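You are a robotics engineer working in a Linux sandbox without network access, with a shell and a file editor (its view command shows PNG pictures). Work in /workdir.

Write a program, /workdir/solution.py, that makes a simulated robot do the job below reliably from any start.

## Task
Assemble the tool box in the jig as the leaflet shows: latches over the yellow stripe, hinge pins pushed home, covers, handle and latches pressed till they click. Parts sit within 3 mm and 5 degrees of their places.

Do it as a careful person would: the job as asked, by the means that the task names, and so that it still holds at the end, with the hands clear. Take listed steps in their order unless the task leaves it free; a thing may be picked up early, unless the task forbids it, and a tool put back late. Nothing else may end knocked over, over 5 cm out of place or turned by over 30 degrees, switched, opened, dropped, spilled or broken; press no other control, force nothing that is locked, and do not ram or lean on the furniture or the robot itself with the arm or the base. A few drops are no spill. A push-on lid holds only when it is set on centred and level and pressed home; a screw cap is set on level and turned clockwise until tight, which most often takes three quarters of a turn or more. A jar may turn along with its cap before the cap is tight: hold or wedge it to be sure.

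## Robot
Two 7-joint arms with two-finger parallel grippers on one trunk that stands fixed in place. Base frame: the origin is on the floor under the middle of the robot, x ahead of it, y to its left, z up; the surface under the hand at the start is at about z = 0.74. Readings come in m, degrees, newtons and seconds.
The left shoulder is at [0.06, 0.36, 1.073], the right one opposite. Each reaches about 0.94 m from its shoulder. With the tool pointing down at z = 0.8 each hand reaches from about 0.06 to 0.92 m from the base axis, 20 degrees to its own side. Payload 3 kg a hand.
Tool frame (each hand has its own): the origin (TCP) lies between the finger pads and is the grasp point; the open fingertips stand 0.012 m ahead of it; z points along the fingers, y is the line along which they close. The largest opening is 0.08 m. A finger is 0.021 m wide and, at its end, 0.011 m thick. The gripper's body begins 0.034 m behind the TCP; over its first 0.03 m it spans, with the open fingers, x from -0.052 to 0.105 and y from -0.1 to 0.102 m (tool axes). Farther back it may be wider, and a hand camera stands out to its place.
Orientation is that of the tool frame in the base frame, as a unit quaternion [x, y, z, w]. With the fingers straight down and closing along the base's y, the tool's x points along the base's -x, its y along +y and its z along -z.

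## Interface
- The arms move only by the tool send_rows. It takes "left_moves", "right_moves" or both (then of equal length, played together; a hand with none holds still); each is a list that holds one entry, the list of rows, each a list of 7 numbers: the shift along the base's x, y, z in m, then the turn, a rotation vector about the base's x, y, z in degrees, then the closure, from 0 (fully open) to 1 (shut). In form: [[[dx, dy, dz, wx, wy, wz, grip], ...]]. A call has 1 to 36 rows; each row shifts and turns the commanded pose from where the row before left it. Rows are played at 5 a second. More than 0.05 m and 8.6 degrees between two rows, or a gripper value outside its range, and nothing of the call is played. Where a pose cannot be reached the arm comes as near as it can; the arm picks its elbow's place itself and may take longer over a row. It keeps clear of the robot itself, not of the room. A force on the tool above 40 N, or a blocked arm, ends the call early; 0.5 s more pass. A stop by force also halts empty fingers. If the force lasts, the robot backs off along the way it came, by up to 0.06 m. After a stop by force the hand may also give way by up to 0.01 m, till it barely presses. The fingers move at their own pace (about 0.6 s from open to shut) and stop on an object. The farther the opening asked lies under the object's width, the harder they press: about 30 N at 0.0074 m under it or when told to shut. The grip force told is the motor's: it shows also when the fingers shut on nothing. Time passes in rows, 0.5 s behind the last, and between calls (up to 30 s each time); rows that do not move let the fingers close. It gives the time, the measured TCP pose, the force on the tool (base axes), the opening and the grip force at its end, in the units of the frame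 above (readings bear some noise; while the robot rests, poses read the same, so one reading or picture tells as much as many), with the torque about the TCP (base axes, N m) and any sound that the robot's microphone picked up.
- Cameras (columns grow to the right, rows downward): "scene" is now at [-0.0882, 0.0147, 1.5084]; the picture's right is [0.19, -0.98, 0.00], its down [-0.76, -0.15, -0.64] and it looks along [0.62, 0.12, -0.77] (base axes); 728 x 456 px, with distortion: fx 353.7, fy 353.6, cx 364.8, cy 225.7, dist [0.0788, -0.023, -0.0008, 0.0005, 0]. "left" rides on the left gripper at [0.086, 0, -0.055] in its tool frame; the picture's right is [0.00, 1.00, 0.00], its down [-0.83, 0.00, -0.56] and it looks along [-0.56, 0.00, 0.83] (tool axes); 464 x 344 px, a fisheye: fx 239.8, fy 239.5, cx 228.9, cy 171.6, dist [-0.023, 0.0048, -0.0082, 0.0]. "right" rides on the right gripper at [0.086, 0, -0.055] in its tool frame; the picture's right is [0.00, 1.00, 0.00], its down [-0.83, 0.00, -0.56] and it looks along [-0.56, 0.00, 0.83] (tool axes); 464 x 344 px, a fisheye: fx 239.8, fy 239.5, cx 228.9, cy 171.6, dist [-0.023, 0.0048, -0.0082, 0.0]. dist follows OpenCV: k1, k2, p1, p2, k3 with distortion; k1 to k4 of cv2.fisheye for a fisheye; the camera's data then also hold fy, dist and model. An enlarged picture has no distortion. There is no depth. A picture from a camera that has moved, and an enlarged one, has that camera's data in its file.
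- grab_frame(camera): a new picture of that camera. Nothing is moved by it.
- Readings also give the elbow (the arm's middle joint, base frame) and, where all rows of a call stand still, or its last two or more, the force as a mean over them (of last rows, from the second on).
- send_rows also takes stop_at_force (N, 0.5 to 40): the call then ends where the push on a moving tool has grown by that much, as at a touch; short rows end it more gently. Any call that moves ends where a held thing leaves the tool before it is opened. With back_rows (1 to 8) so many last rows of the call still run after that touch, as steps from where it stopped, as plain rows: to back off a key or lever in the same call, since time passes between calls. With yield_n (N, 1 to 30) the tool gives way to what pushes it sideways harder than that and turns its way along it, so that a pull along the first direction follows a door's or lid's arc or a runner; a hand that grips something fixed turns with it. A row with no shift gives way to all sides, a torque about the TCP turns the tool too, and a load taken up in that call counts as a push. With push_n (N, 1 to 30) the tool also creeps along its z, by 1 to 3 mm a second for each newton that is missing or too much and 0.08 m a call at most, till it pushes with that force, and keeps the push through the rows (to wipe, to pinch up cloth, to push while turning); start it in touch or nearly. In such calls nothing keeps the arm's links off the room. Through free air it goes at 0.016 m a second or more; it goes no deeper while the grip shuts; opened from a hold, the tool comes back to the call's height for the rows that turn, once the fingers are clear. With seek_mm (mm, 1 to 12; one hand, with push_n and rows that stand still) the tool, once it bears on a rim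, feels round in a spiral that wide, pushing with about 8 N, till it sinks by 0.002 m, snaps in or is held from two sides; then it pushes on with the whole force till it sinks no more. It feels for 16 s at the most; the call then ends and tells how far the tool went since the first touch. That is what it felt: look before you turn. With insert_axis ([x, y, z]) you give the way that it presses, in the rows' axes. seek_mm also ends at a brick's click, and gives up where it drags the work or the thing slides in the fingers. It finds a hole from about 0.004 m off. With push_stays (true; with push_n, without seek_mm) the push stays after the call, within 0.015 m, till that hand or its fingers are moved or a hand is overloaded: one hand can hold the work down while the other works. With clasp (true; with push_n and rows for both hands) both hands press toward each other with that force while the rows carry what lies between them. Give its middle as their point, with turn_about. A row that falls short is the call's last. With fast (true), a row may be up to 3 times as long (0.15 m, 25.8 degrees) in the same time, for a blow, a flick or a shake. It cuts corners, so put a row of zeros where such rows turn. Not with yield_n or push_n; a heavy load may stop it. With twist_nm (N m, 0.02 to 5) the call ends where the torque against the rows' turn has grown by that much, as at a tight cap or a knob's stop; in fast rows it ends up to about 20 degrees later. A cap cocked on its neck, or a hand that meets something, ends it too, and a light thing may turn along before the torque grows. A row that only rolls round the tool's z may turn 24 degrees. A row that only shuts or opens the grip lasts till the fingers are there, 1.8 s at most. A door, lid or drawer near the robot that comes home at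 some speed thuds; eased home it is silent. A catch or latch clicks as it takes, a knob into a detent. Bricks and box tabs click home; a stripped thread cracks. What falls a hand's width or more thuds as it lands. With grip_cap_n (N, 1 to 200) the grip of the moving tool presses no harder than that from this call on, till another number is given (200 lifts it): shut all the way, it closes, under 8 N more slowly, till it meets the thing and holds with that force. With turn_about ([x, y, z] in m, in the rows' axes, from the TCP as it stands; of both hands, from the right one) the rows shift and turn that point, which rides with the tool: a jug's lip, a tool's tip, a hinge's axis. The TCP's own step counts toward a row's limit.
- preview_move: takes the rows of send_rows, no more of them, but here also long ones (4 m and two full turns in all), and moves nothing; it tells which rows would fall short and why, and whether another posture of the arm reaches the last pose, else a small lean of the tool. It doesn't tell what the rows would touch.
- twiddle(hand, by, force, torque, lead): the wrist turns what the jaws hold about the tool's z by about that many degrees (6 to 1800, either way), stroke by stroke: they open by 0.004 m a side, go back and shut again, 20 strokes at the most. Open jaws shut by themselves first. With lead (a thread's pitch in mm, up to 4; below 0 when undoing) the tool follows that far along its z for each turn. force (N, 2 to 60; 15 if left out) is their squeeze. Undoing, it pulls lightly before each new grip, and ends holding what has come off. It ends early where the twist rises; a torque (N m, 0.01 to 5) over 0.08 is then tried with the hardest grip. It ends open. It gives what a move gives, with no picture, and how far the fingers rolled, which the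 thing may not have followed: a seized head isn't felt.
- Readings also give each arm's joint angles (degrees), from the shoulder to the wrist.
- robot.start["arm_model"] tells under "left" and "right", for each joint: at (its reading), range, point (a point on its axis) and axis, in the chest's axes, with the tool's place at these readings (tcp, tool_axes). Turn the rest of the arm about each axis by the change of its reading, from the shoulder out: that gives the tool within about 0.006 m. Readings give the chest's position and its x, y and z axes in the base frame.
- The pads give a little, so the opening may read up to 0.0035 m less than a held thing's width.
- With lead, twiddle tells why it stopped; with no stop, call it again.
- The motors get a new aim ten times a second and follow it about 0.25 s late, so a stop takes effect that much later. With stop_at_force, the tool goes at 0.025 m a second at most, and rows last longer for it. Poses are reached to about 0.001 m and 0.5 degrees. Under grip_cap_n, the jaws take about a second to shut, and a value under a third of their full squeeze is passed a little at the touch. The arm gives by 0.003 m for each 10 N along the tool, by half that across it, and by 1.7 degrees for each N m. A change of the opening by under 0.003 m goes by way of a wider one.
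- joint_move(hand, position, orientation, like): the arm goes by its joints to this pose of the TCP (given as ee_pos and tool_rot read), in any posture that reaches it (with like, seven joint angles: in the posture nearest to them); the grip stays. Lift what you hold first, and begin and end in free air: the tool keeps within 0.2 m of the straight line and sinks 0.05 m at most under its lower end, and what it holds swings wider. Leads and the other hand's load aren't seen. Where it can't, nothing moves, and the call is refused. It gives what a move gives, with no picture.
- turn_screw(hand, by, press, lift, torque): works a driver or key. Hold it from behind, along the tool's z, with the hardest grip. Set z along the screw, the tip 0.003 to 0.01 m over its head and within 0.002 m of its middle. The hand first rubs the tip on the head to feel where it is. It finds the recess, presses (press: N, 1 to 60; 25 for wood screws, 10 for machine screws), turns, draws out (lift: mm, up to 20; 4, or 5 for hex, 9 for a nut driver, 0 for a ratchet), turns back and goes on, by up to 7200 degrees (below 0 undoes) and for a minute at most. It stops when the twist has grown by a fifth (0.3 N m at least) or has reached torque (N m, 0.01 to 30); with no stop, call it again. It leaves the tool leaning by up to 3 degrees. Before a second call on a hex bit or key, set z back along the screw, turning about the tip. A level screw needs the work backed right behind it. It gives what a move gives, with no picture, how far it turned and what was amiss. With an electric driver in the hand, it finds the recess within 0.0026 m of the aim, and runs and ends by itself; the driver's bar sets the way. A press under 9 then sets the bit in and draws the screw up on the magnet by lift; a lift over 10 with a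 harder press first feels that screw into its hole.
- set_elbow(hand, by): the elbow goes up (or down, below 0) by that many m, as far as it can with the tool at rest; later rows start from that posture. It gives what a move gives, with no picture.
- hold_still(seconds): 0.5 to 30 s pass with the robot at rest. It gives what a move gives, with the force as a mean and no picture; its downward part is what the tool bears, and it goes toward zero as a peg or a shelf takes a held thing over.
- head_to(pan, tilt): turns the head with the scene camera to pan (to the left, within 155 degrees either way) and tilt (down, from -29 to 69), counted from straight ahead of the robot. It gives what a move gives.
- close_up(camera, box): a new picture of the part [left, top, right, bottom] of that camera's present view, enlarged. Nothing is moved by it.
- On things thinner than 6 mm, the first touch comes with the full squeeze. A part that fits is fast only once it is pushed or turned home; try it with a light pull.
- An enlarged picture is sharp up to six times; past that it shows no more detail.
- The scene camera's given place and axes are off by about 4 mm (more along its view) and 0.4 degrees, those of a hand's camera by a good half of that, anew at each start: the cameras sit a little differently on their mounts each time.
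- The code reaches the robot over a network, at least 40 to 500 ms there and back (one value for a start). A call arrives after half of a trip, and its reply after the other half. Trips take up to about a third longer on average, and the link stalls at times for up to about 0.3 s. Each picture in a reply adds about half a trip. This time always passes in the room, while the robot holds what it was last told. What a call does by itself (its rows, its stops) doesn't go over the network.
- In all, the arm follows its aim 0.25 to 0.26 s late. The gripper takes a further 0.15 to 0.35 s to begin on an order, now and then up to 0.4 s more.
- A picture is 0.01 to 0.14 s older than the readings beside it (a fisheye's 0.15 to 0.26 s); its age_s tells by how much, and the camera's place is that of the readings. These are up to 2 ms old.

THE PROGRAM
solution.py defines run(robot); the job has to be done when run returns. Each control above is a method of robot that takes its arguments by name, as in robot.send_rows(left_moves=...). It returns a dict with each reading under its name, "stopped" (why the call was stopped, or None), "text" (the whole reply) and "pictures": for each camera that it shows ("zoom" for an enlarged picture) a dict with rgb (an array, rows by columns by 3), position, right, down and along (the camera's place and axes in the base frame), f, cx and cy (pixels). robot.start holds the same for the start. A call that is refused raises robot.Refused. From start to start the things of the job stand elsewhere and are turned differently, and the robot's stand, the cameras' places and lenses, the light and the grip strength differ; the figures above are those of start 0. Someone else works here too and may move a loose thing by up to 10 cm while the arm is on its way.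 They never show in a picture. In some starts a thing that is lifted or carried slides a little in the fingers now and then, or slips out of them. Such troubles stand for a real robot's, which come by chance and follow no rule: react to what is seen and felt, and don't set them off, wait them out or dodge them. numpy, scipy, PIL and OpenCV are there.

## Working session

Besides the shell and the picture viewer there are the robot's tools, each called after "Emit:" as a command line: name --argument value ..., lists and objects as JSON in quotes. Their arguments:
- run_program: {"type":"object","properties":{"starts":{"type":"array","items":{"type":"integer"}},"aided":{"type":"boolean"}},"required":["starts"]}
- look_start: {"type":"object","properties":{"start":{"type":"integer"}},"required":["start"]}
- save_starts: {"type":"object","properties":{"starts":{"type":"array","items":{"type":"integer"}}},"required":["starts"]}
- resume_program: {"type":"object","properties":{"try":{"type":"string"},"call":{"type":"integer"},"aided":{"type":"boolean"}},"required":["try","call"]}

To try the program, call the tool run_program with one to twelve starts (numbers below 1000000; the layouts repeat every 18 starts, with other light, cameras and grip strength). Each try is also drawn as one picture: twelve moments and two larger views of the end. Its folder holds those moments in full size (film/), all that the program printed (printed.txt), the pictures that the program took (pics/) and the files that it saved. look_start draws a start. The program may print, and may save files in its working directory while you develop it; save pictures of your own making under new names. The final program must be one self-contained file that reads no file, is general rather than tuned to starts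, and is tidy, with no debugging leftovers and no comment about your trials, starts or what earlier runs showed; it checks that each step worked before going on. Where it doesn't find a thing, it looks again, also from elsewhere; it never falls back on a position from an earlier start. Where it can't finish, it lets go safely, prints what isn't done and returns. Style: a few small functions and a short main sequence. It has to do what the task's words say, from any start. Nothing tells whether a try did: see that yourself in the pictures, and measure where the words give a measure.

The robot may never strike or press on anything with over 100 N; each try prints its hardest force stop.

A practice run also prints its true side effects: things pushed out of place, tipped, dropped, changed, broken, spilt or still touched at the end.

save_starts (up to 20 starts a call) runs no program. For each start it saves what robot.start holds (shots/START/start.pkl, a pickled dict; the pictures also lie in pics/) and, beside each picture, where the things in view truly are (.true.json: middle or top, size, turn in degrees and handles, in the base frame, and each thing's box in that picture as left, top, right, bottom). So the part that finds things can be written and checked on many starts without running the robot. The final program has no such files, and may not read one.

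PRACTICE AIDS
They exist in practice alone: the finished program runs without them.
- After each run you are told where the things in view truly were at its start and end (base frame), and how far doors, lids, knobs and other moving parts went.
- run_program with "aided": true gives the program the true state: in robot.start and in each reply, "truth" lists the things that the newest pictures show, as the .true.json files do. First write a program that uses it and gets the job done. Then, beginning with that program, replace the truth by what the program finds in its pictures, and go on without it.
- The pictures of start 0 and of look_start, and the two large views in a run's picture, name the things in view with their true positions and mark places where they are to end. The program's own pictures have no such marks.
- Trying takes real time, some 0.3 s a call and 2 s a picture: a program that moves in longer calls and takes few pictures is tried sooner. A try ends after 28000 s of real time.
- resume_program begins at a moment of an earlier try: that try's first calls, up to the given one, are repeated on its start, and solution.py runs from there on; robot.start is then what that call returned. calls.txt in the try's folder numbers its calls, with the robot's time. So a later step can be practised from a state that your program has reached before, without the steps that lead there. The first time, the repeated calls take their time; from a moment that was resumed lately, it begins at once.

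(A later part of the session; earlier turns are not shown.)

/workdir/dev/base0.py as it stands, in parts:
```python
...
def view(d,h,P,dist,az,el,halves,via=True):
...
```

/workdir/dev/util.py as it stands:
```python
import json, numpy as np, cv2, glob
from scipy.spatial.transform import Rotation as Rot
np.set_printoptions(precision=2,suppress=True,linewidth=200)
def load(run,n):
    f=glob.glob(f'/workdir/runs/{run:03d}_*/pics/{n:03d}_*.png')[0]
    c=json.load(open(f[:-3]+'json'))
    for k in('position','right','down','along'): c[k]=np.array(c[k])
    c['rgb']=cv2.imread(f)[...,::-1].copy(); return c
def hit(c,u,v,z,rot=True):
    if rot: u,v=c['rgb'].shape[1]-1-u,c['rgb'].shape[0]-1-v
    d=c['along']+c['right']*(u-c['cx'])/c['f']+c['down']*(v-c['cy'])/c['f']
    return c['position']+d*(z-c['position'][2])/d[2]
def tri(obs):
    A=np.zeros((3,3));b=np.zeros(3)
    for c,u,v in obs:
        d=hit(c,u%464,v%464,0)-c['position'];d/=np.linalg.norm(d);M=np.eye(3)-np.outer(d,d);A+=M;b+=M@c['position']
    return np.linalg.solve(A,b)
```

```bash
mkdir -p /workdir/src; cd /workdir; cat > src/a_geometry.py <<'EOF'
"""Assembles the small tool box in its jig. Lengths are in mm and angles in degrees throughout.

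Every part has a measured model. The head camera finds the parts by colour and outline; the hand
cameras then fit the models' edges, on the table, between the fingers and at their place in the box.
"""
from itertools import product

import cv2
import numpy as np
from scipy.spatial.transform import Rotation

# ---------------------------------------------------------------- poses (4 x 4 matrices)


def shift(x=0.0, y=0.0, z=0.0):
    pose = np.eye(4)
    pose[:3, 3] = x, y, z
    return pose


def turn(x=0.0, y=0.0, z=0.0):
    pose = np.eye(4)
    pose[:3, :3] = Rotation.from_rotvec([x, y, z], degrees=True).as_matrix()
    return pose


def nudge(six):
    return shift(*six[:3]) @ turn(*six[3:])


def six_of(pose):
    return np.r_[pose[:3, 3], Rotation.from_matrix(pose[:3, :3]).as_rotvec(degrees=True)]


def inv(pose):
    return np.linalg.inv(pose)


def place_of(pose, points):
    return np.asarray(points, float) @ pose[:3, :3].T + pose[:3, 3]


def unit(v):
    return v / (np.linalg.norm(v, axis=-1, keepdims=True) + 1e-12)


def yaw_of(pose):
    return np.degrees(np.arctan2(pose[1, 0], pose[0, 0]))


def wrap(angle):
    return (angle + 180) % 360 - 180


# ---------------------------------------------------------------- models


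class Solid:
    """A convex outline in two axes, drawn out along the third from low to high."""

    def __init__(self, outline, axis, low, high, bevel=0.4, smooth=False, marked=True):
        outline = np.array(outline, float)
        order = np.argsort([k for k in range(3) if k != axis] + [axis])
        n = len(outline)
        self.corners = np.vstack([np.c_[outline, [end] * n] for end in sorted((low, high))])[:, order]
        along = np.roll(outline, -1, 0) - outline
        out = unit(np.c_[along[:, 1], -along[:, 0]])
        out *= np.sign(np.sum(out * (outline - outline.mean(0)), 1))[:, None]
        self.normals = np.vstack([np.c_[out, [0] * n], [[0, 0, -1], [0, 0, 1]]])[:, order]
        self.offsets = (self.normals @ self.corners.T).max(1)
        self.bevel = bevel
        self.edges = []
        for i in range(n if marked else 0):
            j = (i + 1) % n
            self.edges += [(i, j, i, n, False), (n + i, n + j, i, n + 1, False), (j, n + j, i, j, smooth)]


def block(xs, ys, zs, **look):
    return Solid([(xs[0], ys[0]), (xs[1], ys[0]), (xs[1], ys[1]), (xs[0], ys[1])], 2, *zs, **look)


def rod(axis, centre, radius, low, high, **look):
    angles = np.arange(16) * np.pi / 8
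    outline = np.array(centre) + radius * np.c_[np.cos(angles), np.sin(angles)]
    return Solid(outline, axis, low, high, smooth=True, **look)


def both(half):
    return -half, half


def tray(half_x, half_y, zs, wall, corner=4.0):
    """A floor and four walls; the rounded corners carry no edges."""
    x, y, c = half_x - corner, half_y - corner, 0.3 * corner
    solids = [block(both(half_x - 1), both(half_y - 1), (zs[0] + 0.5, zs[0] + wall), marked=False)]
    for s in (-1, 1):
        solids += [block(both(x), (s * half_y, s * (half_y - wall)), zs, bevel=0.8),
                   block((s * half_x, s * (half_x - wall)), both(y), zs, bevel=0.8)]
    for s, t in product((-1, 1), repeat=2):
        outline = [(x - 1, half_y), (x, half_y), (half_x - c, half_y - c), (half_x, y), (half_x, y - 1)]
        solids.append(Solid(np.array(outline) * (s, t), 2, *zs, marked=False))
    return solids


class Model:
    """Convex solids, with points along their edges for fitting and over their faces for clearance."""

    def __init__(self, solids, colour=None, step=3.0):
        self.solids, self.colour = solids, colour
        self.corners = np.vstack([s.corners for s in solids])
        self.middle = (self.corners.min(0) + self.corners.max(0)) / 2
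        self.radius = np.linalg.norm(self.corners - self.middle, axis=1).max()
        self.normals = np.vstack([s.normals for s in solids])
        self.offsets = np.concatenate([s.offsets for s in solids])
        self.firsts = np.cumsum([0] + [len(s.offsets) for s in solids[:-1]])
        marks = []
        for s in solids:
            for a, b, f, g, smooth in s.edges:
                along = s.corners[b] - s.corners[a]
                count = max(1, int(np.linalg.norm(along) / step + 0.37))
                marks += [np.r_[s.corners[a] + along * (k + 0.5) / count, unit(along), s.normals[f], s.normals[g],
                                s.bevel, smooth] for k in range(count)]
        self.marks = np.array(marks).reshape(-1, 14)
        self.free = (self.gaps(self.marks[:, :3]) < 0.05).sum(1) < 2

    def gaps(self, points):
        """How far each point lies outside each solid."""
        return np.maximum.reduceat(points @ self.normals.T - self.offsets, self.firsts, axis=1)

    def crossed(self, starts, ends):
        """Which of these straight lines pass through a solid."""
        above = starts @ self.normals.T - self.offsets
        rate = (ends - starts) @ self.normals.T
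        at = -above / np.where(np.abs(rate) < 1e-9, 1e-9, rate)
        enter = np.maximum.reduceat(np.where(rate <= -1e-9, at, 0.0), self.firsts, axis=1)
        leave = np.minimum.reduceat(np.where(rate > -1e-9, at, 1.0), self.firsts, axis=1)
        return (np.maximum(enter, 0) < np.minimum(leave, 1)).any(1)

    def edge_points(self, eye, chosen):
        """Where the chosen marks on the bevelled edges appear from the eye, and their outward directions."""
        point, along, first, second = (self.marks[chosen, k:k + 3] for k in (0, 3, 6, 9))
        bevel, sight = self.marks[chosen, 12:13], unit(eye - point)
        out = unit(np.cross(along, sight))
        out *= np.where(np.sum(out * (first + second), 1) < 0, -1, 1)[:, None]
        facing = np.c_[np.sum(first * sight, 1), np.sum(second * sight, 1)] > 0
        outline = facing[:, 0] ^ facing[:, 1]
        axis = point - bevel * (first + second) / (1 + np.sum(first * second, 1))[:, None]
        return axis + bevel * np.where(outline[:, None], out, unit(first + second)), out, facing.sum(1)

    def seen_from(self, eye):
        """The marks in sight, and for each whether it is a crease (0), an inner (1) or an outer outline (2)."""
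        chosen = np.flatnonzero(self.free)
        _, out, faces = self.edge_points(eye, chosen)
        keep = (faces == 1) | ((faces == 2) & (self.marks[chosen, 13] == 0))
        chosen, out, faces = chosen[keep], out[keep], faces[keep]
        beside = self.marks[chosen, :3] + 0.3 * out * (faces == 1)[:, None]
        near = beside + 0.5 * unit(eye - beside)
        keep = ~self.crossed(near, eye)
        backed = self.crossed(near + 0.7 * out, near + 0.7 * out + 3 * (near - eye))
        return chosen[keep], np.where(faces == 2, 0, np.where(backed, 1, 2))[keep]
EOF
cat > src/c_fit.py <<'EOF'


# ---------------------------------------------------------------- fitting models to pictures

HUES = {"red": (2, 14), "orange": (26, 11), "yellow": (50, 11), "lime": (78, 14), "green": (108, 16), "blue": (218, 22)}


class View:
    """An enlarged picture with its camera's pose; for a hand's camera also the tool's pose and the opening."""

    def __init__(self, picture, pose, tool=None, opening=None):
        self.pose, self.tool, self.opening = pose, tool, opening
        self.f, self.centre = picture["f"], np.array([picture["cx"], picture["cy"]])
        self.rgb = cv2.GaussianBlur(np.asarray(picture["rgb"], np.float32), (0, 0), 0.6)
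        self.size = np.array(self.rgb.shape[1::-1])
        self.maps = {}

    def pixels(self, points):
        local = place_of(inv(self.pose), points)
        return self.centre + self.f * local[..., :2] / np.maximum(local[..., 2:], 1.0)

    def ground(self, pixel, z):
        """The point at height z that is seen at this pixel."""
        ray = self.pose[:3, :3] @ np.r_[(np.asarray(pixel) - self.centre) / self.f, 1]
        return self.pose[:3, 3] + ray * (z - self.pose[2, 3]) / min(ray[2], -1e-3)

    def likeness(self, colour):
        """For each pixel, how much it looks like that colour, from 0 to 1."""
        if colour not in self.maps:
            hue, saturation, value = cv2.split(cv2.cvtColor(self.rgb / 255, cv2.COLOR_RGB2HSV))
            if colour == "dark":
                like = np.clip((0.5 - value) / 0.2, 0, 1) * np.clip((0.5 - saturation) / 0.15, 0, 1)
            else:
                middle, spread = HUES[colour]
                like = np.clip(1.5 - np.abs(wrap(hue - middle)) / spread, 0, 1)
                like *= np.clip((saturation - 0.2) / 0.25, 0, 1) * np.clip((value - 0.08) / 0.1, 0, 1)
            self.maps[colour] = like.astype(np.float32)
        return self.maps[colour]


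def sample(image, pixels):
    pixels = pixels.astype(np.float32)
    return cv2.remap(image, pixels[..., 0], pixels[..., 1], cv2.INTER_LINEAR, borderMode=cv2.BORDER_REPLICATE)


class Edges:
    """A model's edges as they should appear in a view, and the picture's contrast across each of them."""

    def __init__(self, view, model, pose, others, reach):
        eye = place_of(inv(pose), view.pose[:3, 3])
        chosen, kind = model.seen_from(eye)
        local, out, _ = model.edge_points(eye, chosen)
        points = place_of(pose, local)
        pixels = view.pixels(points)
        along = view.pixels(place_of(pose, local + model.marks[chosen, 3:6])) - pixels
        outward = view.pixels(place_of(pose, local + out)) - pixels
        keep = ((pixels > 3) & (pixels < view.size - 4)).all(1)
        keep &= np.linalg.norm(along, axis=1) > 0.25 * np.linalg.norm(outward, axis=1)
        for (other, at), side in product(others, (-1.0, 1.0)):
            back = inv(at) @ pose
            keep &= ~other.crossed(place_of(back, local + side * out + 2.5 * unit(eye - local)), place_of(back, eye))
        self.view, self.chosen, self.kind = view, chosen[keep], kind[keep]
        self.points, self.pixels, along = points[keep], pixels[keep], unit(along[keep])
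        self.normals = np.c_[along[:, 1], -along[:, 0]]
        self.normals *= np.sign(np.sum(self.normals * outward[keep], 1))[:, None]
        self.weights = np.array([0.15, 0.3, 1.0])[self.kind]
        self.scale = view.f / np.linalg.norm(eye - model.middle)
        self.half = int(np.clip(reach * self.scale, 5, 90))
        self.contrast = self.read_contrast(model.colour, along) if keep.any() else np.zeros((0, 2 * self.half + 1))

    def read_contrast(self, colour, along):
        steps = np.arange(-self.half - 3, self.half + 4)[None, :, None]
        lines = self.pixels[:, None] + steps * self.normals[:, None]
        rgb = np.mean([sample(self.view.rgb, lines + k * along[:, None]) for k in (-1.5, 0, 1.5)], 0)
        jump = np.linalg.norm(rgb[:, 4:-2] - rgb[:, 2:-4], axis=2) / np.sqrt(rgb[:, 3:-3].mean(2) / 128 + 0.1)
        contrast = jump / (jump + 30)
        if colour:
            like = sample(self.view.likeness(colour), lines)
            drop = np.clip(2 * (like[:, :-6] - like[:, 6:]), -0.5, 1)
            contrast *= np.where(self.kind[:, None] == 2, 0.45 + 0.55 * drop, 1)
        return contrast

    def slopes(self, frame):
        """How many pixels each edge moves for a unit nudge of the model in this frame."""
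        moves = [frame @ nudge(0.1 * axis) @ inv(frame) for axis in np.eye(6)]
        return np.stack([self.moved(place_of(move, self.points)) / 0.1 for move in moves], 1)

    def moved(self, points):
        return np.sum((self.view.pixels(points) - self.pixels) * self.normals, 1)

    def peaks(self, blur):
        """For each edge the offset of the contrast peak nearest to it, and that peak's height."""
        c, offsets = self.contrast, np.arange(1 - self.half, self.half)
        tops = np.where((c[:, 1:-1] >= c[:, :-2]) & (c[:, 1:-1] > c[:, 2:]), c[:, 1:-1], 0)
        best = np.argmax(tops ** 2 * np.exp(-0.5 * (offsets / blur) ** 2), 1)
        left, top, right = (c[np.arange(len(c)), best + k] for k in range(3))
        fine = np.clip(0.5 * (left - right) / np.minimum(left - 2 * top + right, -1e-6), -0.5, 0.5)
        return offsets[best] + fine, tops[np.arange(len(c)), best]

    def trust(self, blur):
        """The peaks' offsets, and their weights for a least-squares step."""
        offsets, heights = self.peaks(blur)
        return offsets, self.weights * np.clip(heights / 0.3, 0, 1) ** 2 / (1 + (2 * offsets / blur) ** 2) ** 2

    def matched(self):
        offsets, heights = self.peaks(2.0)
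        return (np.abs(offsets) < max(1.3, 0.5 * self.scale)) & (heights > 0.14)


def best_nudge(edge_sets, frame, spread):
    """Searches the nudges within the spread for the one that lays the edges on most contrast."""
    rng = np.random.default_rng(0)
    slopes = [e.slopes(frame) for e in edge_sets]
    tries = rng.normal(size=(2500, 6)) * spread
    for narrow in (0.3, 0.15, 0.07, 0.03):
        score = -0.002 * np.sum((tries / spread) ** 2, 1)
        for e, slope in zip(edge_sets, slopes):
            blur = max(0.8, 0.5 * narrow * np.median(np.linalg.norm(slope * spread, axis=1)))
            soft = cv2.dilate(e.contrast, np.ones((1, 2 * int(blur) + 1), np.uint8))
            soft = cv2.GaussianBlur(soft, (0, 1), blur)
            columns = np.clip(np.rint(slope @ tries.T).astype(int) + e.half, 0, 2 * e.half)
            score += e.weights @ np.take_along_axis(soft, columns, 1) / e.weights.sum()
        best = tries[np.argsort(-score)[:20]]
        tries = np.vstack([best, np.repeat(best, 40, 0) + rng.normal(size=(800, 6)) * spread * narrow])
    return best[0]


def fit(model, pose, views, spread, others=(), frame=None):
    """Fits a model that lies within about the spread (along and about the frame's axes) of this pose.

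    Gives the pose and the share of the expected outline that the pictures show there."""
    spread = np.maximum(spread, 1e-3)
    frame = pose @ shift(*model.middle) if frame is None else frame
    total, reach = np.zeros(6), 2.5 * (spread[:3].max() + np.radians(spread[3:].max()) * model.radius)

    def edges_at(reach):
        at = frame @ nudge(total) @ inv(frame) @ pose
        found = [Edges(v, model, at, [*others, *hand_in(v)], reach) for v in views]
        return at, [e for e in found if len(e.kind) >= 6]

    for narrow in (1.0, 0.35):
        at, edge_sets = edges_at(reach * narrow)
        if edge_sets and reach * narrow > 1.5:
            total += best_nudge(edge_sets, frame @ shift(*total[:3]), spread * narrow)
    for blur in (3.0, 2.0, 1.5, 1.5):
        at, edge_sets = edges_at(2.0)
        normal, pull = np.diag(spread ** -2.0), -total / spread ** 2
        for e in edge_sets:
            slope, (offsets, weights) = e.slopes(frame @ shift(*total[:3])), e.trust(blur * max(1, e.scale / 4))
            weights = weights / max(1, (e.scale / 3) ** 2)
            normal, pull = normal + slope.T @ (slope * weights[:, None]), pull + slope.T @ (offsets * weights)
        total += np.linalg.solve(normal, pull)
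    at, edge_sets = edges_at(2.0)
    outline = np.concatenate([e.matched()[e.kind == 2] for e in edge_sets] + [np.zeros(6)])
    return at, outline.mean()
EOF
cat > dev/pm.py <<'EOF'
"""parametric models for measuring"""
import sys; sys.path.insert(0,'/workdir/dev')
exec(open('/workdir/src/a_geometry.py').read()); exec(open('/workdir/src/c_fit.py').read())
from util import load
def hand_in(v): return []
class NS(dict): __getattr__=dict.__getitem__
S2=list(product((-1,1),repeat=2))
def jig(p):
    s=[block(both(p.px),both(p.py),(-12,0),bevel=0.3,marked=p.get('plate',1)>0)]
    for a,b in S2:
        prof=lambda i:[(i,0),(i+p.t,0),(i+p.t,p.h),(i+p.cw,p.h),(i,p.h-p.ch)]
        s.append(Solid(np.array(prof(p.ix))*(a,1),1,b*p.y0,b*p.y1))
        s.append(Solid(np.array(prof(p.iy))*(b,1),0,a*p.x0,a*p.x1))
    return Model(s,'red',3)
JIG=dict(px=154,py=87,t=9,h=19,cw=4,ch=5,ix=130.8,iy=65.8,x0=103,x1=125,y0=38,y1=60)
def body(p):
    s=tray(p.hx,p.hy,(0,p.h),p.w)
    for a in(-1,1):
        s+=[block((a*p.l0,a*p.l1),(p.ly0,p.ly1),(p.lz0,p.lz1)),block((a*p.l2,a*p.l3),(p.ly0,p.ly1),(p.lz0,p.lz1))]
        s+=[block((a*p.c0,a*p.c1),(-p.hy,-p.cy),(p.cz0,p.cz1),bevel=0.8)]
        for b in(-1,1):
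            for k in(-1,1): s+=[block((a*p.sx+k*p.sg,a*p.sx+k*p.so),(b*(p.hy-p.w),b*p.sy),(p.w,p.sz),bevel=0.3)]
    return Model(s,'dark',4)
BODY=dict(hx=130,hy=65,h=66,w=2.5,l0=87,l1=97,l2=115,l3=125,ly0=66,ly1=82,lz0=52,lz1=89,c0=57,c1=93,cy=75,cz0=46,cz1=50,sx=43,sg=2,so=4.5,sy=57,sz=46)
def lid(p):
    s=tray(p.hx,p.hy,(p.z0,p.h),p.w)
    s+=[block(both(p.lx),both(p.ly),(0,p.z0),marked=False)]
    for a in(-1,1):
        s+=[block((a*(p.px-p.pw),a*(p.px+p.pw)),both(p.hy-p.w),(p.z0+p.w,p.h),bevel=0.8)]
        s+=[block((a*p.k0,a*p.k1),(p.hy,p.ky),(p.kz0,p.kz1))]
        s+=[block((a*p.b0,a*p.b1),(-p.hy,-p.by),(p.bz0,p.bz1)),block((a*p.b2,a*p.b3),(-p.hy,-p.by),(p.bz0,p.bz1))]
        s+=[rod(0,(-p.ry,p.rz),p.rr,a*p.b1,a*p.b2,bevel=0)]
        for b in(-1,1):
            s+=[rod(2,(a*p.gx,b*p.gy),p.gr,p.z0+p.w,p.gz,bevel=0)]
            s+=[block((a*p.sx+b*p.six,a*p.sx+b*p.sox),both(p.soy),(p.z0+p.w,p.sz),bevel=0.8)]
            s+=[block((a*p.sx-p.six,a*p.sx+p.six),(b*p.siy,b*p.soy),(p.z0+p.w,p.sz),bevel=0.8)]
    return Model(s,'lime',3)
LID=dict(hx=130,hy=65,z0=4,h=32,w=2.5,lx=127,ly=62,px=71.7,pw=1.25,k0=97.5,k1=113,ky=82,kz0=8,kz1=28,b0=50.7,b1=54,b2=96.3,b3=99.5,by=77.5,bz0=12,bz1=28,ry=72,rz=20,rr=3,gx=100,gy=36,gr=2.8,gz=16,sx=45.5,six=10.5,sox=13.3,siy=12.5,soy=15,sz=18)
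def cup(p):
    s=tray(p.hx,p.hy,(0,p.h),p.w)
    y=p.hy-p.w
    s+=[Solid([(-y,2),(y,2),(y,p.m0),(p.my,p.m1),(-p.my,p.m1),(-y,p.m0)],0,-p.mw,p.mw)]
    return Model(s,'red',3)
CUP=dict(hx=38,hy=30,h=52,w=2,m0=51,m1=58,my=11,mw=1.25)
def divider(p): return Model([block(both(p.hx),both(p.hy),(0,p.h))],'orange',4)
DIV=dict(hx=1.5,hy=61.5,h=56)
def holder(p): return Model([block(both(p.hx),both(p.hy),(0,p.h),bevel=0.1)],'blue',3)
HOLDER=dict(hx=11,hy=46,h=14)
def cover(p): return Model([block(both(p.hx),both(p.hy),(p.z0,p.z1),bevel=1),block(both(p.lx),both(p.ly),(0,p.z0)),block(both(p.rx),both(p.ry),(p.z1,p.h),bevel=1.2)],'green',3)
COVER=dict(hx=29.5,hy=64.5,z0=5,z1=8,lx=27,ly=62,rx=5.5,ry=26,h=21)
def handle(p): return Model([block(both(p.hx),both(p.hy),(p.z0,p.h),bevel=2.5)]+[block((a*p.l0,a*p.l1),both(p.ly),(0,p.z0),bevel=1.2) for a in(-1,1)],'dark',3)
HANDLE=dict(hx=55,hy=11,z0=32,h=46,l0=35,l1=55,ly=11)
def latch(p): return Model([block(both(p.hx),(0,p.t),(-p.L,0),bevel=0.6),block(both(p.hx),(p.t,p.d),(-p.p1,-p.p0),bevel=0.6),block(both(p.hx),(p.f,p.d),(-p.fz,-p.p1),bevel=0.6)],'red',2)
LATCH=dict(hx=20,t=3,L=60,d=13.5,p0=17,p1=20.5,f=10.5,fz=29)
def pin(p): return Model([rod(0,(0,0),p.r,-p.L,0,bevel=1.0),rod(0,(0,0),p.s,0,p.S,bevel=1.0)],'red',2)
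PIN=dict(r=5.5,L=12,s=2.5,S=40)
def pblock(p): return Model([block(both(p.hx),both(p.hy),(0,p.h))],'dark',3)
PBLOCK=dict(hx=35,hy=16,h=35)
def rail(p): return Model([block(both(p.hx),both(p.hy),(0,p.z0),bevel=.6),block(both(p.rx),(p.r0,p.r1),(p.z0,p.h),bevel=.6)],None,3)
RAIL=dict(hx=65,hy=18,z0=4,rx=62,r0=-3,r1=3,h=44)
def campose(c):
    T=np.eye(4); T[:3,:3]=Rotation.from_matrix(np.c_[c['right'],c['down'],c['along']]).as_matrix(); T[:3,3]=c['position']*1000; return T
def draw(v,items,others=()):
    im=np.clip(v.rgb,0,255).astype('u1').copy(); im=cv2.resize(im,None,fx=1,fy=1)
    for m,T in items:
        e=Edges(v,m,T,[o for o in others if o[0] is not m],2)
        if not len(e.kind): continue
        ok=e.matched()
        for p,k,o in zip(e.pixels,e.kind,ok):
            cv2.circle(im,tuple(np.rint(p*16).astype(int)),12,((0,255,255) if k==2 else (0,0,255)) if o else (255,0,255),-1,cv2.LINE_AA,4)
    return im
def save(ims,cols,f='/workdir/pics/m.png',rot=True):
    ims=[i[::-1,::-1] if rot else i for i in ims]
    while len(ims)%cols: ims.append(ims[0]*0)
    cv2.imwrite(f,np.vstack([np.hstack(ims[i:i+cols]) for i in range(0,len(ims),cols)])[...,::-1])
EOF
cat > dev/ba.py <<'EOF'
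from pm import *
import pickle
def flat(x,y,z,yaw): return shift(x,y,z)@turn(z=yaw)
def bundle(pics,things,dims,mount,fixed=(),its=(6,5,4,3,2,2,1.5,1.5),msig=(3,3,3,.4,.4,.4),dsig=3.0):
    """things: list of dict(kind,fn,pose,spread,views); dims: kind->dict"""
    G={k:campose(c) for k,c in pics.items()}; V={k:View(c,G[k]) for k,c in pics.items()}
    names=[(k,n) for k in dims for n in dims[k] if (k,n) not in fixed and k not in fixed]
    d0={k:dict(v) for k,v in dims.items()}
    fn={t['kind']:t['fn'] for t in things}
    N=6+6*len(things)+len(names); tot=np.zeros(N); tot[:6]=mount
    sig=np.r_[msig,np.concatenate([np.maximum(t['spread'],1e-3) for t in things]),[dsig]*len(names)]
    P0=[t['pose'] for t in things]
    for blur in its:
        for i,(k,n) in enumerate(names): dims[k][n]=d0[k][n]+tot[6+6*len(things)+i]
        M={k:fn[k](NS(dims[k])) for k in fn}
        M2={}
        for k,n in names:
            for h in(0.02,-0.02,0.005):
                d=NS(dims[k]); d[n]+=h; m=fn[k](d)
                if len(m.marks)==len(M[k].marks): M2[k,n]=(m,h); break
        for k in V: V[k].pose=G[k]@nudge(tot[:6])
        for i,t in enumerate(things): t['pose']=P0[i]@nudge(tot[6+6*i:12+6*i])
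        A=np.diag(sig**-2.); b=-tot/sig**2; res=[]
        for i,t in enumerate(things):
            for k in t['views']:
                v=V[k]; m=M[t['kind']]
                e=Edges(v,m,t['pose'],[(M[o['kind']],o['pose']) for o in things if o is not t and k in o['views']],4)
                if len(e.kind)<3: continue
                J=np.zeros((len(e.kind),N)); J[:,:6]=-e.slopes(v.pose); J[:,6+6*i:12+6*i]=e.slopes(t['pose'])
                eye=place_of(inv(t['pose']),v.pose[:3,3])
                for j,(kk,n) in enumerate(names):
                    if kk==t['kind'] and (kk,n) in M2:
                        m2,h=M2[kk,n]; J[:,6+6*len(things)+j]=np.clip(e.moved(place_of(t['pose'],m2.edge_points(eye,e.chosen)[0]))/h,-15,15)
                o,w=e.trust(blur*max(1,e.scale/3)); w=w/max(1,(e.scale/3)**2)
                A+=J.T@(J*w[:,None]); b+=J.T@(o*w); res.append((t['kind'],k,round(e.matched()[e.kind==2].mean(),2) if (e.kind==2).any() else -1))
        tot+=np.linalg.solve(A,b)
    sd=np.sqrt(np.diag(np.linalg.inv(A)))
    print('mount',tot[:6],sd[:6])
    for t in things: print(t['kind'],t['pose'][:3,3],round(yaw_of(t['pose']),2),[(k,float(q)) for kk,k,q in res if kk==t['kind'] and k in t['views']])
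    for k in dims:
        if k in fixed: continue
        print(k,' '.join(f"{n}={dims[k][n]:.2f}"+('?' if (k,n) in names and sd[6+6*len(things)+names.index((k,n))]>0.3 else '') for n in dims[k]))
    return tot[:6],V,M
def show(V,M,things,keys,cols=3):
    save([draw(V[k],[(M[t['kind']],t['pose']) for t in things if k in t['views']],[(M[t['kind']],t['pose']) for t in things if k in t['views']]) for k in keys],cols)
EOF
cat > /tmp/a.py <<'EOF'
import sys; sys.path.insert(0,'/workdir/dev')
from ba import *
pics={k:load(5,k) for k in (6,11,16,22,27,33,38,43,49,55,60,65,71,77,83,88,93,98,104)}
F=(10,10,0.001,0,0,3)
things=[dict(kind='jig',fn=jig,pose=flat(617.7,96.4,752,-90),spread=(10,10,3,0,0,3),views=[83,88,93,98,104,55,60]),
 dict(kind='body',fn=body,pose=flat(753-3.5*np.cos(np.radians(9))*0+1,480-3,740,-99),spread=F,views=[6,11,16,22,27,33]),
 dict(kind='cup',fn=cup,pose=flat(584,392,740,-51),spread=F,views=[38,43]),
 dict(kind='div',fn=divider,pose=flat(438,287,744,-90),spread=F,views=[55,60]),
 dict(kind='div',fn=divider,pose=flat(438,243,744,-90),spread=F,views=[55,60]),
 dict(kind='pblock',fn=pblock,pose=flat(431,160,740,-90),spread=F,views=[65,71,77])]
dims=dict(jig=dict(JIG),body=dict(BODY),cup=dict(CUP),div=dict(DIV),pblock=dict(PBLOCK))
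# per view planar fits give a first mount
mount=np.zeros(6)
for rep in range(2):
  rows=[];rhs=[]
  for i,t in enumerate(things):
    for k in t['views']:
        if (t['kind'],k) in (('jig',55),('jig',60),('jig',98),('jig',104),('body',16),('body',22),('body',27)): continue
        G=campose(pics[k]); v=View(pics[k],G@nudge(mount)); T,q=fit(t['fn'](NS(dims[t['kind']])),t['pose'],[v],np.array([3,3,0,0,0,1]))
        if rep: print(t['kind'],k,T[:3,3],round(yaw_of(T),2),round(q,2))
        if q>0.4:
            for ax in range(2):
                r=np.zeros(6+2*len(things)); r[6+2*i+ax]=1
                for j in range(6):
                    v2=View(pics[k],v.pose@nudge(np.eye(6)[j]*.1)); px=v.pixels(T[:3,3]); r[j]=-(v2.ground(px,T[2,3])-T[:3,3])[ax]/.1
                rows.append(r); rhs.append(T[ax,3]-t['pose'][ax,3])
  A=np.array(rows); W=np.diag(np.r_[[.1]*3,[1]*3,[.01]*2*len(things)])
  x=np.linalg.lstsq(np.vstack([A,W]),np.r_[rhs,np.zeros(len(W))],rcond=None)[0]; mount+=x[:6]
  for i,t in enumerate(things): t['pose'][:2,3]+=x[6+2*i:8+2*i]
  print(mount)
for t in things: t['spread']=(10,10,2,0,0,3)
mount,V,M=bundle(pics,things,dims,mount)
pickle.dump((mount,dims,[t['pose'] for t in things]),open('/tmp/left.pkl','wb'))
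show(V,M,things,[6,11,16,22,27,43,60,77,83,93,98,104],4)
EOF
time python3 /tmp/a.py
```

```text
[ 2.81 -0.53  6.71 -0.01 -0.2  -0.2 ]
jig 83 [619.09  94.   752.  ] -89.97 0.63
jig 88 [618.89 100.85 752.  ] -90.14 0.8
jig 93 [618.39  94.59 752.  ] -90.02 0.47
body 6 [752.94 479.86 740.  ] -99.49 0.4
body 11 [754.03 479.88 740.  ] -99.5 0.68
body 33 [753.38 475.26 740.  ] -99.77 0.5
cup 38 [583.34 390.92 740.  ] -51.22 0.45
cup 43 [582.36 396.33 740.  ] -51.04 0.48
div 55 [441.11 284.54 744.  ] -89.79 0.58
div 60 [442.28 288.78 744.  ] -90.07 0.47
div 55 [443.04 242.28 744.  ] -89.99 0.78
div 60 [442.21 246.77 744.  ] -90.12 0.43
pblock 65 [433.13 157.72 740.  ] -89.77 0.7
pblock 71 [431.56 157.29 740.  ] -90.07 0.43
pblock 77 [430.98 156.44 740.  ] -89.98 0.49
[ 4.75 -2.16 16.69 -0.47 -0.29 -0.72]
mount [ 2.79 -2.87  9.82 -0.69  0.1  -0.29] [0.17 0.19 0.32 0.04 0.03 0.04]
jig [619.3   97.56 751.72] -89.84 [(83, 0.61), (88, 0.75), (93, 0.53), (98, 0.65), (104, 0.69), (55, 0.39), (60, 0.28)]
body [754.87 478.36 739.9 ] -99.07 [(6, 0.31), (11, 0.58), (16, 0.04), (22, 0.27), (27, 0.46), (33, 0.22)]
cup [583.85 393.1  739.74] -51.01 [(38, 0.72), (43, 0.52)]
div [441.94 285.56 744.16] -89.3 [(55, 0.66), (60, 0.23), (55, 0.82), (60, 0.61)]
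div [444.77 243.62 744.47] -89.76 [(55, 0.66), (60, 0.23), (55, 0.82), (60, 0.61)]
pblock [430.4  157.37 741.85] -89.64 [(65, 0.76), (71, 0.42), (77, 0.28)]
jig px=153.02 py=84.97 t=8.24? h=18.04 cw=5.23? ch=0.59? ix=131.34? iy=65.78? x0=103.10? x1=125.04? y0=35.75 y1=57.10
body hx=130.55 hy=63.68 h=66.49 w=1.14 l0=87.57 l1=97.36? l2=113.48 l3=127.91? ly0=66.44 ly1=79.28? lz0=54.59? lz1=91.93? c0=54.66 c1=92.33? cy=74.50 cz0=50.15? cz1=50.11? sx=43.02 sg=0.06 so=3.50 sy=57.03 sz=45.98?
cup hx=38.13 hy=28.48 h=50.55? w=0.69 m0=51.33? m1=59.17? my=11.44? mw=1.26
div hx=1.45 hy=61.90 h=54.27?
pblock hx=34.79 hy=15.65 h=34.21
real	0m49.458s
user	0m59.906s
sys	0m0.772s
```

View /workdir/pics/m.png

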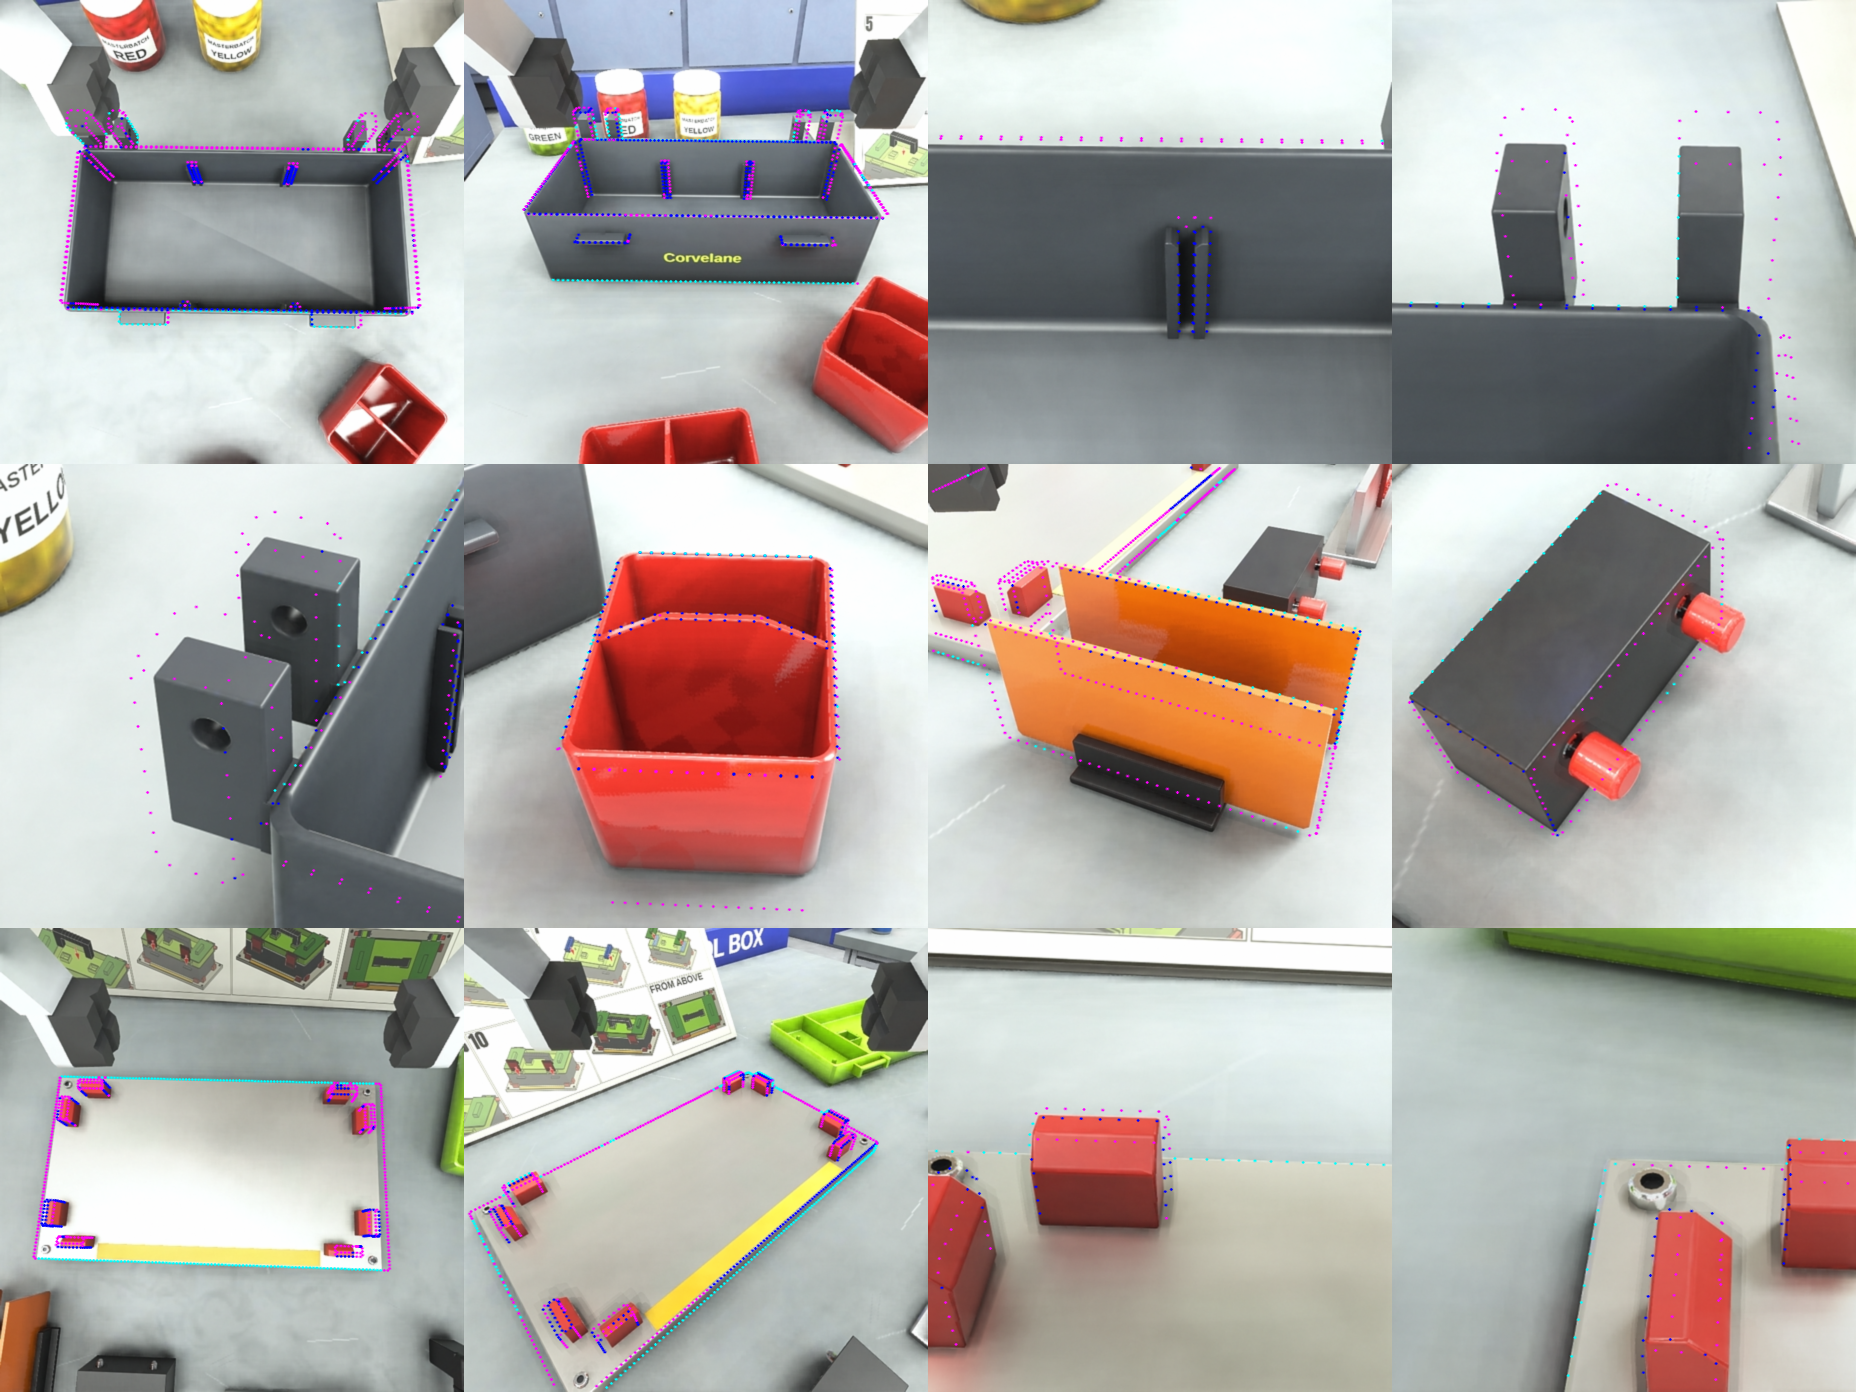

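```bash
cd /workdir; cat > /tmp/a.py <<'EOF'
import sys; sys.path.insert(0,'/workdir/dev')
from ba import *
from scipy.optimize import least_squares
pics={k:load(5,k) for k in (6,11,16,22,27,33,38,43,49,55,60,65,71,77,83,88,93,98,104)}
pts={'BL':[(83,989,150),(88,112,917),(93,471,738),(104,216,1159+0)][:3],'BR':[(83,1304,156),(88,178,583),(104,216,1159)],'FR':[(83,1310,341),(88,336,586),(93,875,678)],
 'sFL':[(83,1024,333),(88,364,838),(93,657,866)],'sBL':[(83,1026,316),(88,345,839),(93,645,850)],'sBR':[(83,1248,322),(88,325,624),(93,830,699)],'sFR':[(83,1249,339),(88,339,624),(93,842,706)],
 'b1':[(65,1020,1555),(71,76,190),(77,597,305)],'b2':[(65,1342,1564),(71,425,197),(77,782,77)],'b3':[(65,1046,1495),(71,84,38),(77,482,233)],'b4':[(65,1329,1500),(71,427,45),(77,674,27)],
 'b5':[(65,1036,1689),(77,627,367)],
 'd1':[(55,157,1703),(60,866,1638)],'d2':[(55,205,1473),(60,526,1548)],'d3':[(55,301,1706),(60,895,1559)],'d4':[(55,304,1477),(60,596,1494)],'d5':[(55,178,1787),(60,845,1757)],
 'lug1':[(6,113,118),(27,705,565)],'lug2':[(6,129,118),(27,730,538)],
 'blk1':[(98,1036,652),(93,510,716)],'blk2':[(98,1160,654),(93,535,706)]}
del pts['blk1'],pts['blk2'],pts['lug1'],pts['lug2']
from util import tri
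X0=np.array([tri([(pics[k],u,v) for k,u,v in o]) for o in pts.values()])*1000
V={k:View(c,campose(c)) for k,c in pics.items()}
def res(x):
    r=[]
    for P,o,n in zip(x[6:].reshape(-1,3),pts.values(),pts):
        for k,u,v in o:
            V[k].pose=campose(pics[k])@nudge(x[:6]); r+=list(V[k].pixels(P)-[463-u%464,463-v%464])
    return np.r_[r,x[:3]/3,x[3:6]/.3]
s=least_squares(res,np.r_[np.zeros(6),X0.ravel()],loss='soft_l1')
print(s.x[:6],np.abs(s.fun).max(),s.fun.std())
for n,P in zip(pts,s.x[6:].reshape(-1,3)): print(n,P)
EOF
time python3 /tmp/a.py
```

```text
[ 1.51 -1.39 -0.55 -0.15  0.1  -0.01] 4.481399565900574 0.8621795116591098
BL [699.79 250.46 763.99]
BR [704.4  -56.7  750.35]
FR [530.06 -54.06 752.56]
sFL [530.98 198.18 753.04]
sBL [544.72 198.56 751.61]
sBR [544.57  -1.17 750.18]
sFR [530.76  -1.05 751.4 ]
b1 [415.96 193.16 776.35]
b2 [416.02 123.69 776.04]
b3 [447.16 193.3  776.53]
b4 [447.02 124.08 776.66]
b5 [415.68 193.72 740.31]
d1 [379.34 285.33 798.85]
d2 [501.13 284.97 799.12]
d3 [379.2  242.36 799.42]
d4 [501.3  241.33 798.61]
d5 [379.06 286.09 743.53]
real	0m21.068s
user	0m22.701s
sys	0m0.196s
```

```bash
cd /workdir; python3 - <<'EOF'
s=open('src/a_geometry.py').read()
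s=s.replace("Rotation.from_rotvec([x, y, z], degrees=True).as_matrix()","cv2.Rodrigues(np.radians([float(x), float(y), float(z)]))[0]")
open('src/a_geometry.py','w').write(s)
s=open('dev/pm.py').read()
s=s.replace("""    s=[block(both(p.px),both(p.py),(-12,0),bevel=0.3,marked=p.get('plate',1)>0)]
""","    s=[]\n").replace("JIG=dict(px=154,py=87,","def plate(p): return Model([block(both(p.px),both(p.py),(-12,0),bevel=0.3)],None,6)\nPLATE=dict(px=153,py=87)\nJIG=dict(")
s=s.replace("import sys;","import os; os.environ['OPENBLAS_NUM_THREADS']='1'\nimport sys;")
s=s.replace("h=35)","h=36)").replace("t=9,h=19,cw=4,ch=5","t=9,h=18,cw=5,ch=4")
open('dev/pm.py','w').write(s)
EOF
cat > /tmp/a.py <<'EOF'
import sys; sys.path.insert(0,'/workdir/dev')
from ba import *
pics={k:load(5,k) for k in (6,11,16,22,27,33,38,43,49,55,60,65,71,77,83,88,93,98,104)}
F=(10,10,2,0,0,3)
things=[dict(kind='jig',fn=jig,pose=flat(617.7,98.4,751.5,-90),spread=F,views=[83,88,93,98,104,55,60]),
dict(kind='plate',fn=plate,pose=flat(617.7,98.4,751.5,-90),spread=F,views=[83,88,93,98,104]),
 dict(kind='body',fn=body,pose=flat(752,479,739.5,-99),spread=F,views=[6,11,16,22,27,33]),
 dict(kind='cup',fn=cup,pose=flat(584,392,739.5,-51),spread=F,views=[38,43]),
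 dict(kind='div',fn=divider,pose=flat(440,285,743.5,-90),spread=F,views=[55,60]),
 dict(kind='div',fn=divider,pose=flat(440,242,743.5,-90),spread=F,views=[55,60]),
 dict(kind='pblock',fn=pblock,pose=flat(431.5,158.5,740,-90),spread=F,views=[65,71,77])]
dims=dict(jig=dict(JIG),plate=dict(PLATE),body=dict(BODY),cup=dict(CUP),div=dict(DIV),pblock=dict(PBLOCK))
mount=np.array([1.51,-1.39,-0.55,-0.15,0.1,-0.01])
for t in things:
    vs=[View(pics[k],campose(pics[k])@nudge(mount)) for k in t['views']]
    t['pose'],q=fit(t['fn'](NS(dims[t['kind']])),t['pose'],vs,np.array([2,2,0.5,0,0,.5])); print(t['kind'],t['pose'][:3,3],q)
mount,V,M=bundle(pics,things,dims,mount,msig=(1,1,1,.2,.2,.2),dsig=1.0)
pickle.dump((mount,dims,[t['pose'] for t in things]),open('/tmp/left.pkl','wb'))
show(V,M,things,[6,11,16,22,27,43,60,98,104],3)
EOF
time python3 /tmp/a.py
```

```text
jig [616.74  98.64 752.12] 0.6763754045307443
plate [617.35  99.71 752.4 ] 0.8181818181818182
body [750.75 479.18 740.1 ] 0.6572398190045249
cup [585.55 390.33 738.18] 0.7771084337349398
div [439.99 285.43 743.49] 0.7157894736842105
div [440.55 241.48 743.09] 0.6263157894736842
pblock [431.78 158.57 740.03] 0.8492647058823529
mount [ 2.02 -0.93 -0.56  0.   -0.06 -0.19] [0.08 0.11 0.14 0.02 0.02 0.02]
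jig [616.87  98.68 751.79] -89.99 [(83, 0.99), (88, 0.99), (93, 0.98), (98, 1.0), (104, 1.0), (55, 0.94), (60, 1.0)]
plate [616.99  98.71 750.91] -89.96 [(83, 1.0), (88, 0.97), (93, 0.96), (98, 1.0), (104, 0.92)]
body [750.66 479.46 739.49] -99.28 [(6, 0.81), (11, 0.95), (16, 0.93), (22, 0.95), (27, 0.8), (33, 0.94)]
cup [585.67 390.47 738.96] -51.05 [(38, 0.84), (43, 0.84)]
div [439.97 285.52 743.7 ] -89.98 [(55, 0.81), (60, 0.77), (55, 0.84), (60, 0.95)]
div [439.93 241.5  741.7 ] -89.98 [(55, 0.81), (60, 0.77), (55, 0.84), (60, 0.95)]
pblock [431.6  158.79 739.82] -90.01 [(65, 0.88), (71, 0.91), (77, 0.9)]
jig t=10.08 h=17.63 cw=4.94 ch=5.02 ix=130.69 iy=65.75 x0=103.06 x1=124.76 y0=36.17 y1=57.80
plate px=154.28 py=87.49
body hx=129.72 hy=63.10 h=68.83 w=0.57 l0=87.13 l1=96.78 l2=115.07 l3=124.80 ly0=65.64 ly1=82.44 lz0=53.09? lz1=88.52 c0=56.95? c1=93.22? cy=74.55 cz0=48.13? cz1=52.51? sx=42.91 sg=1.74 so=4.92 sy=57.22 sz=45.18?
cup hx=38.19 hy=30.16 h=50.66? w=1.82 m0=51.08? m1=58.33? my=11.23? mw=1.13
div hx=1.59 hy=60.93 h=55.44
pblock hx=34.83 hy=15.88 h=36.62
real	0m41.907s
user	0m41.543s
sys	0m0.384s
```

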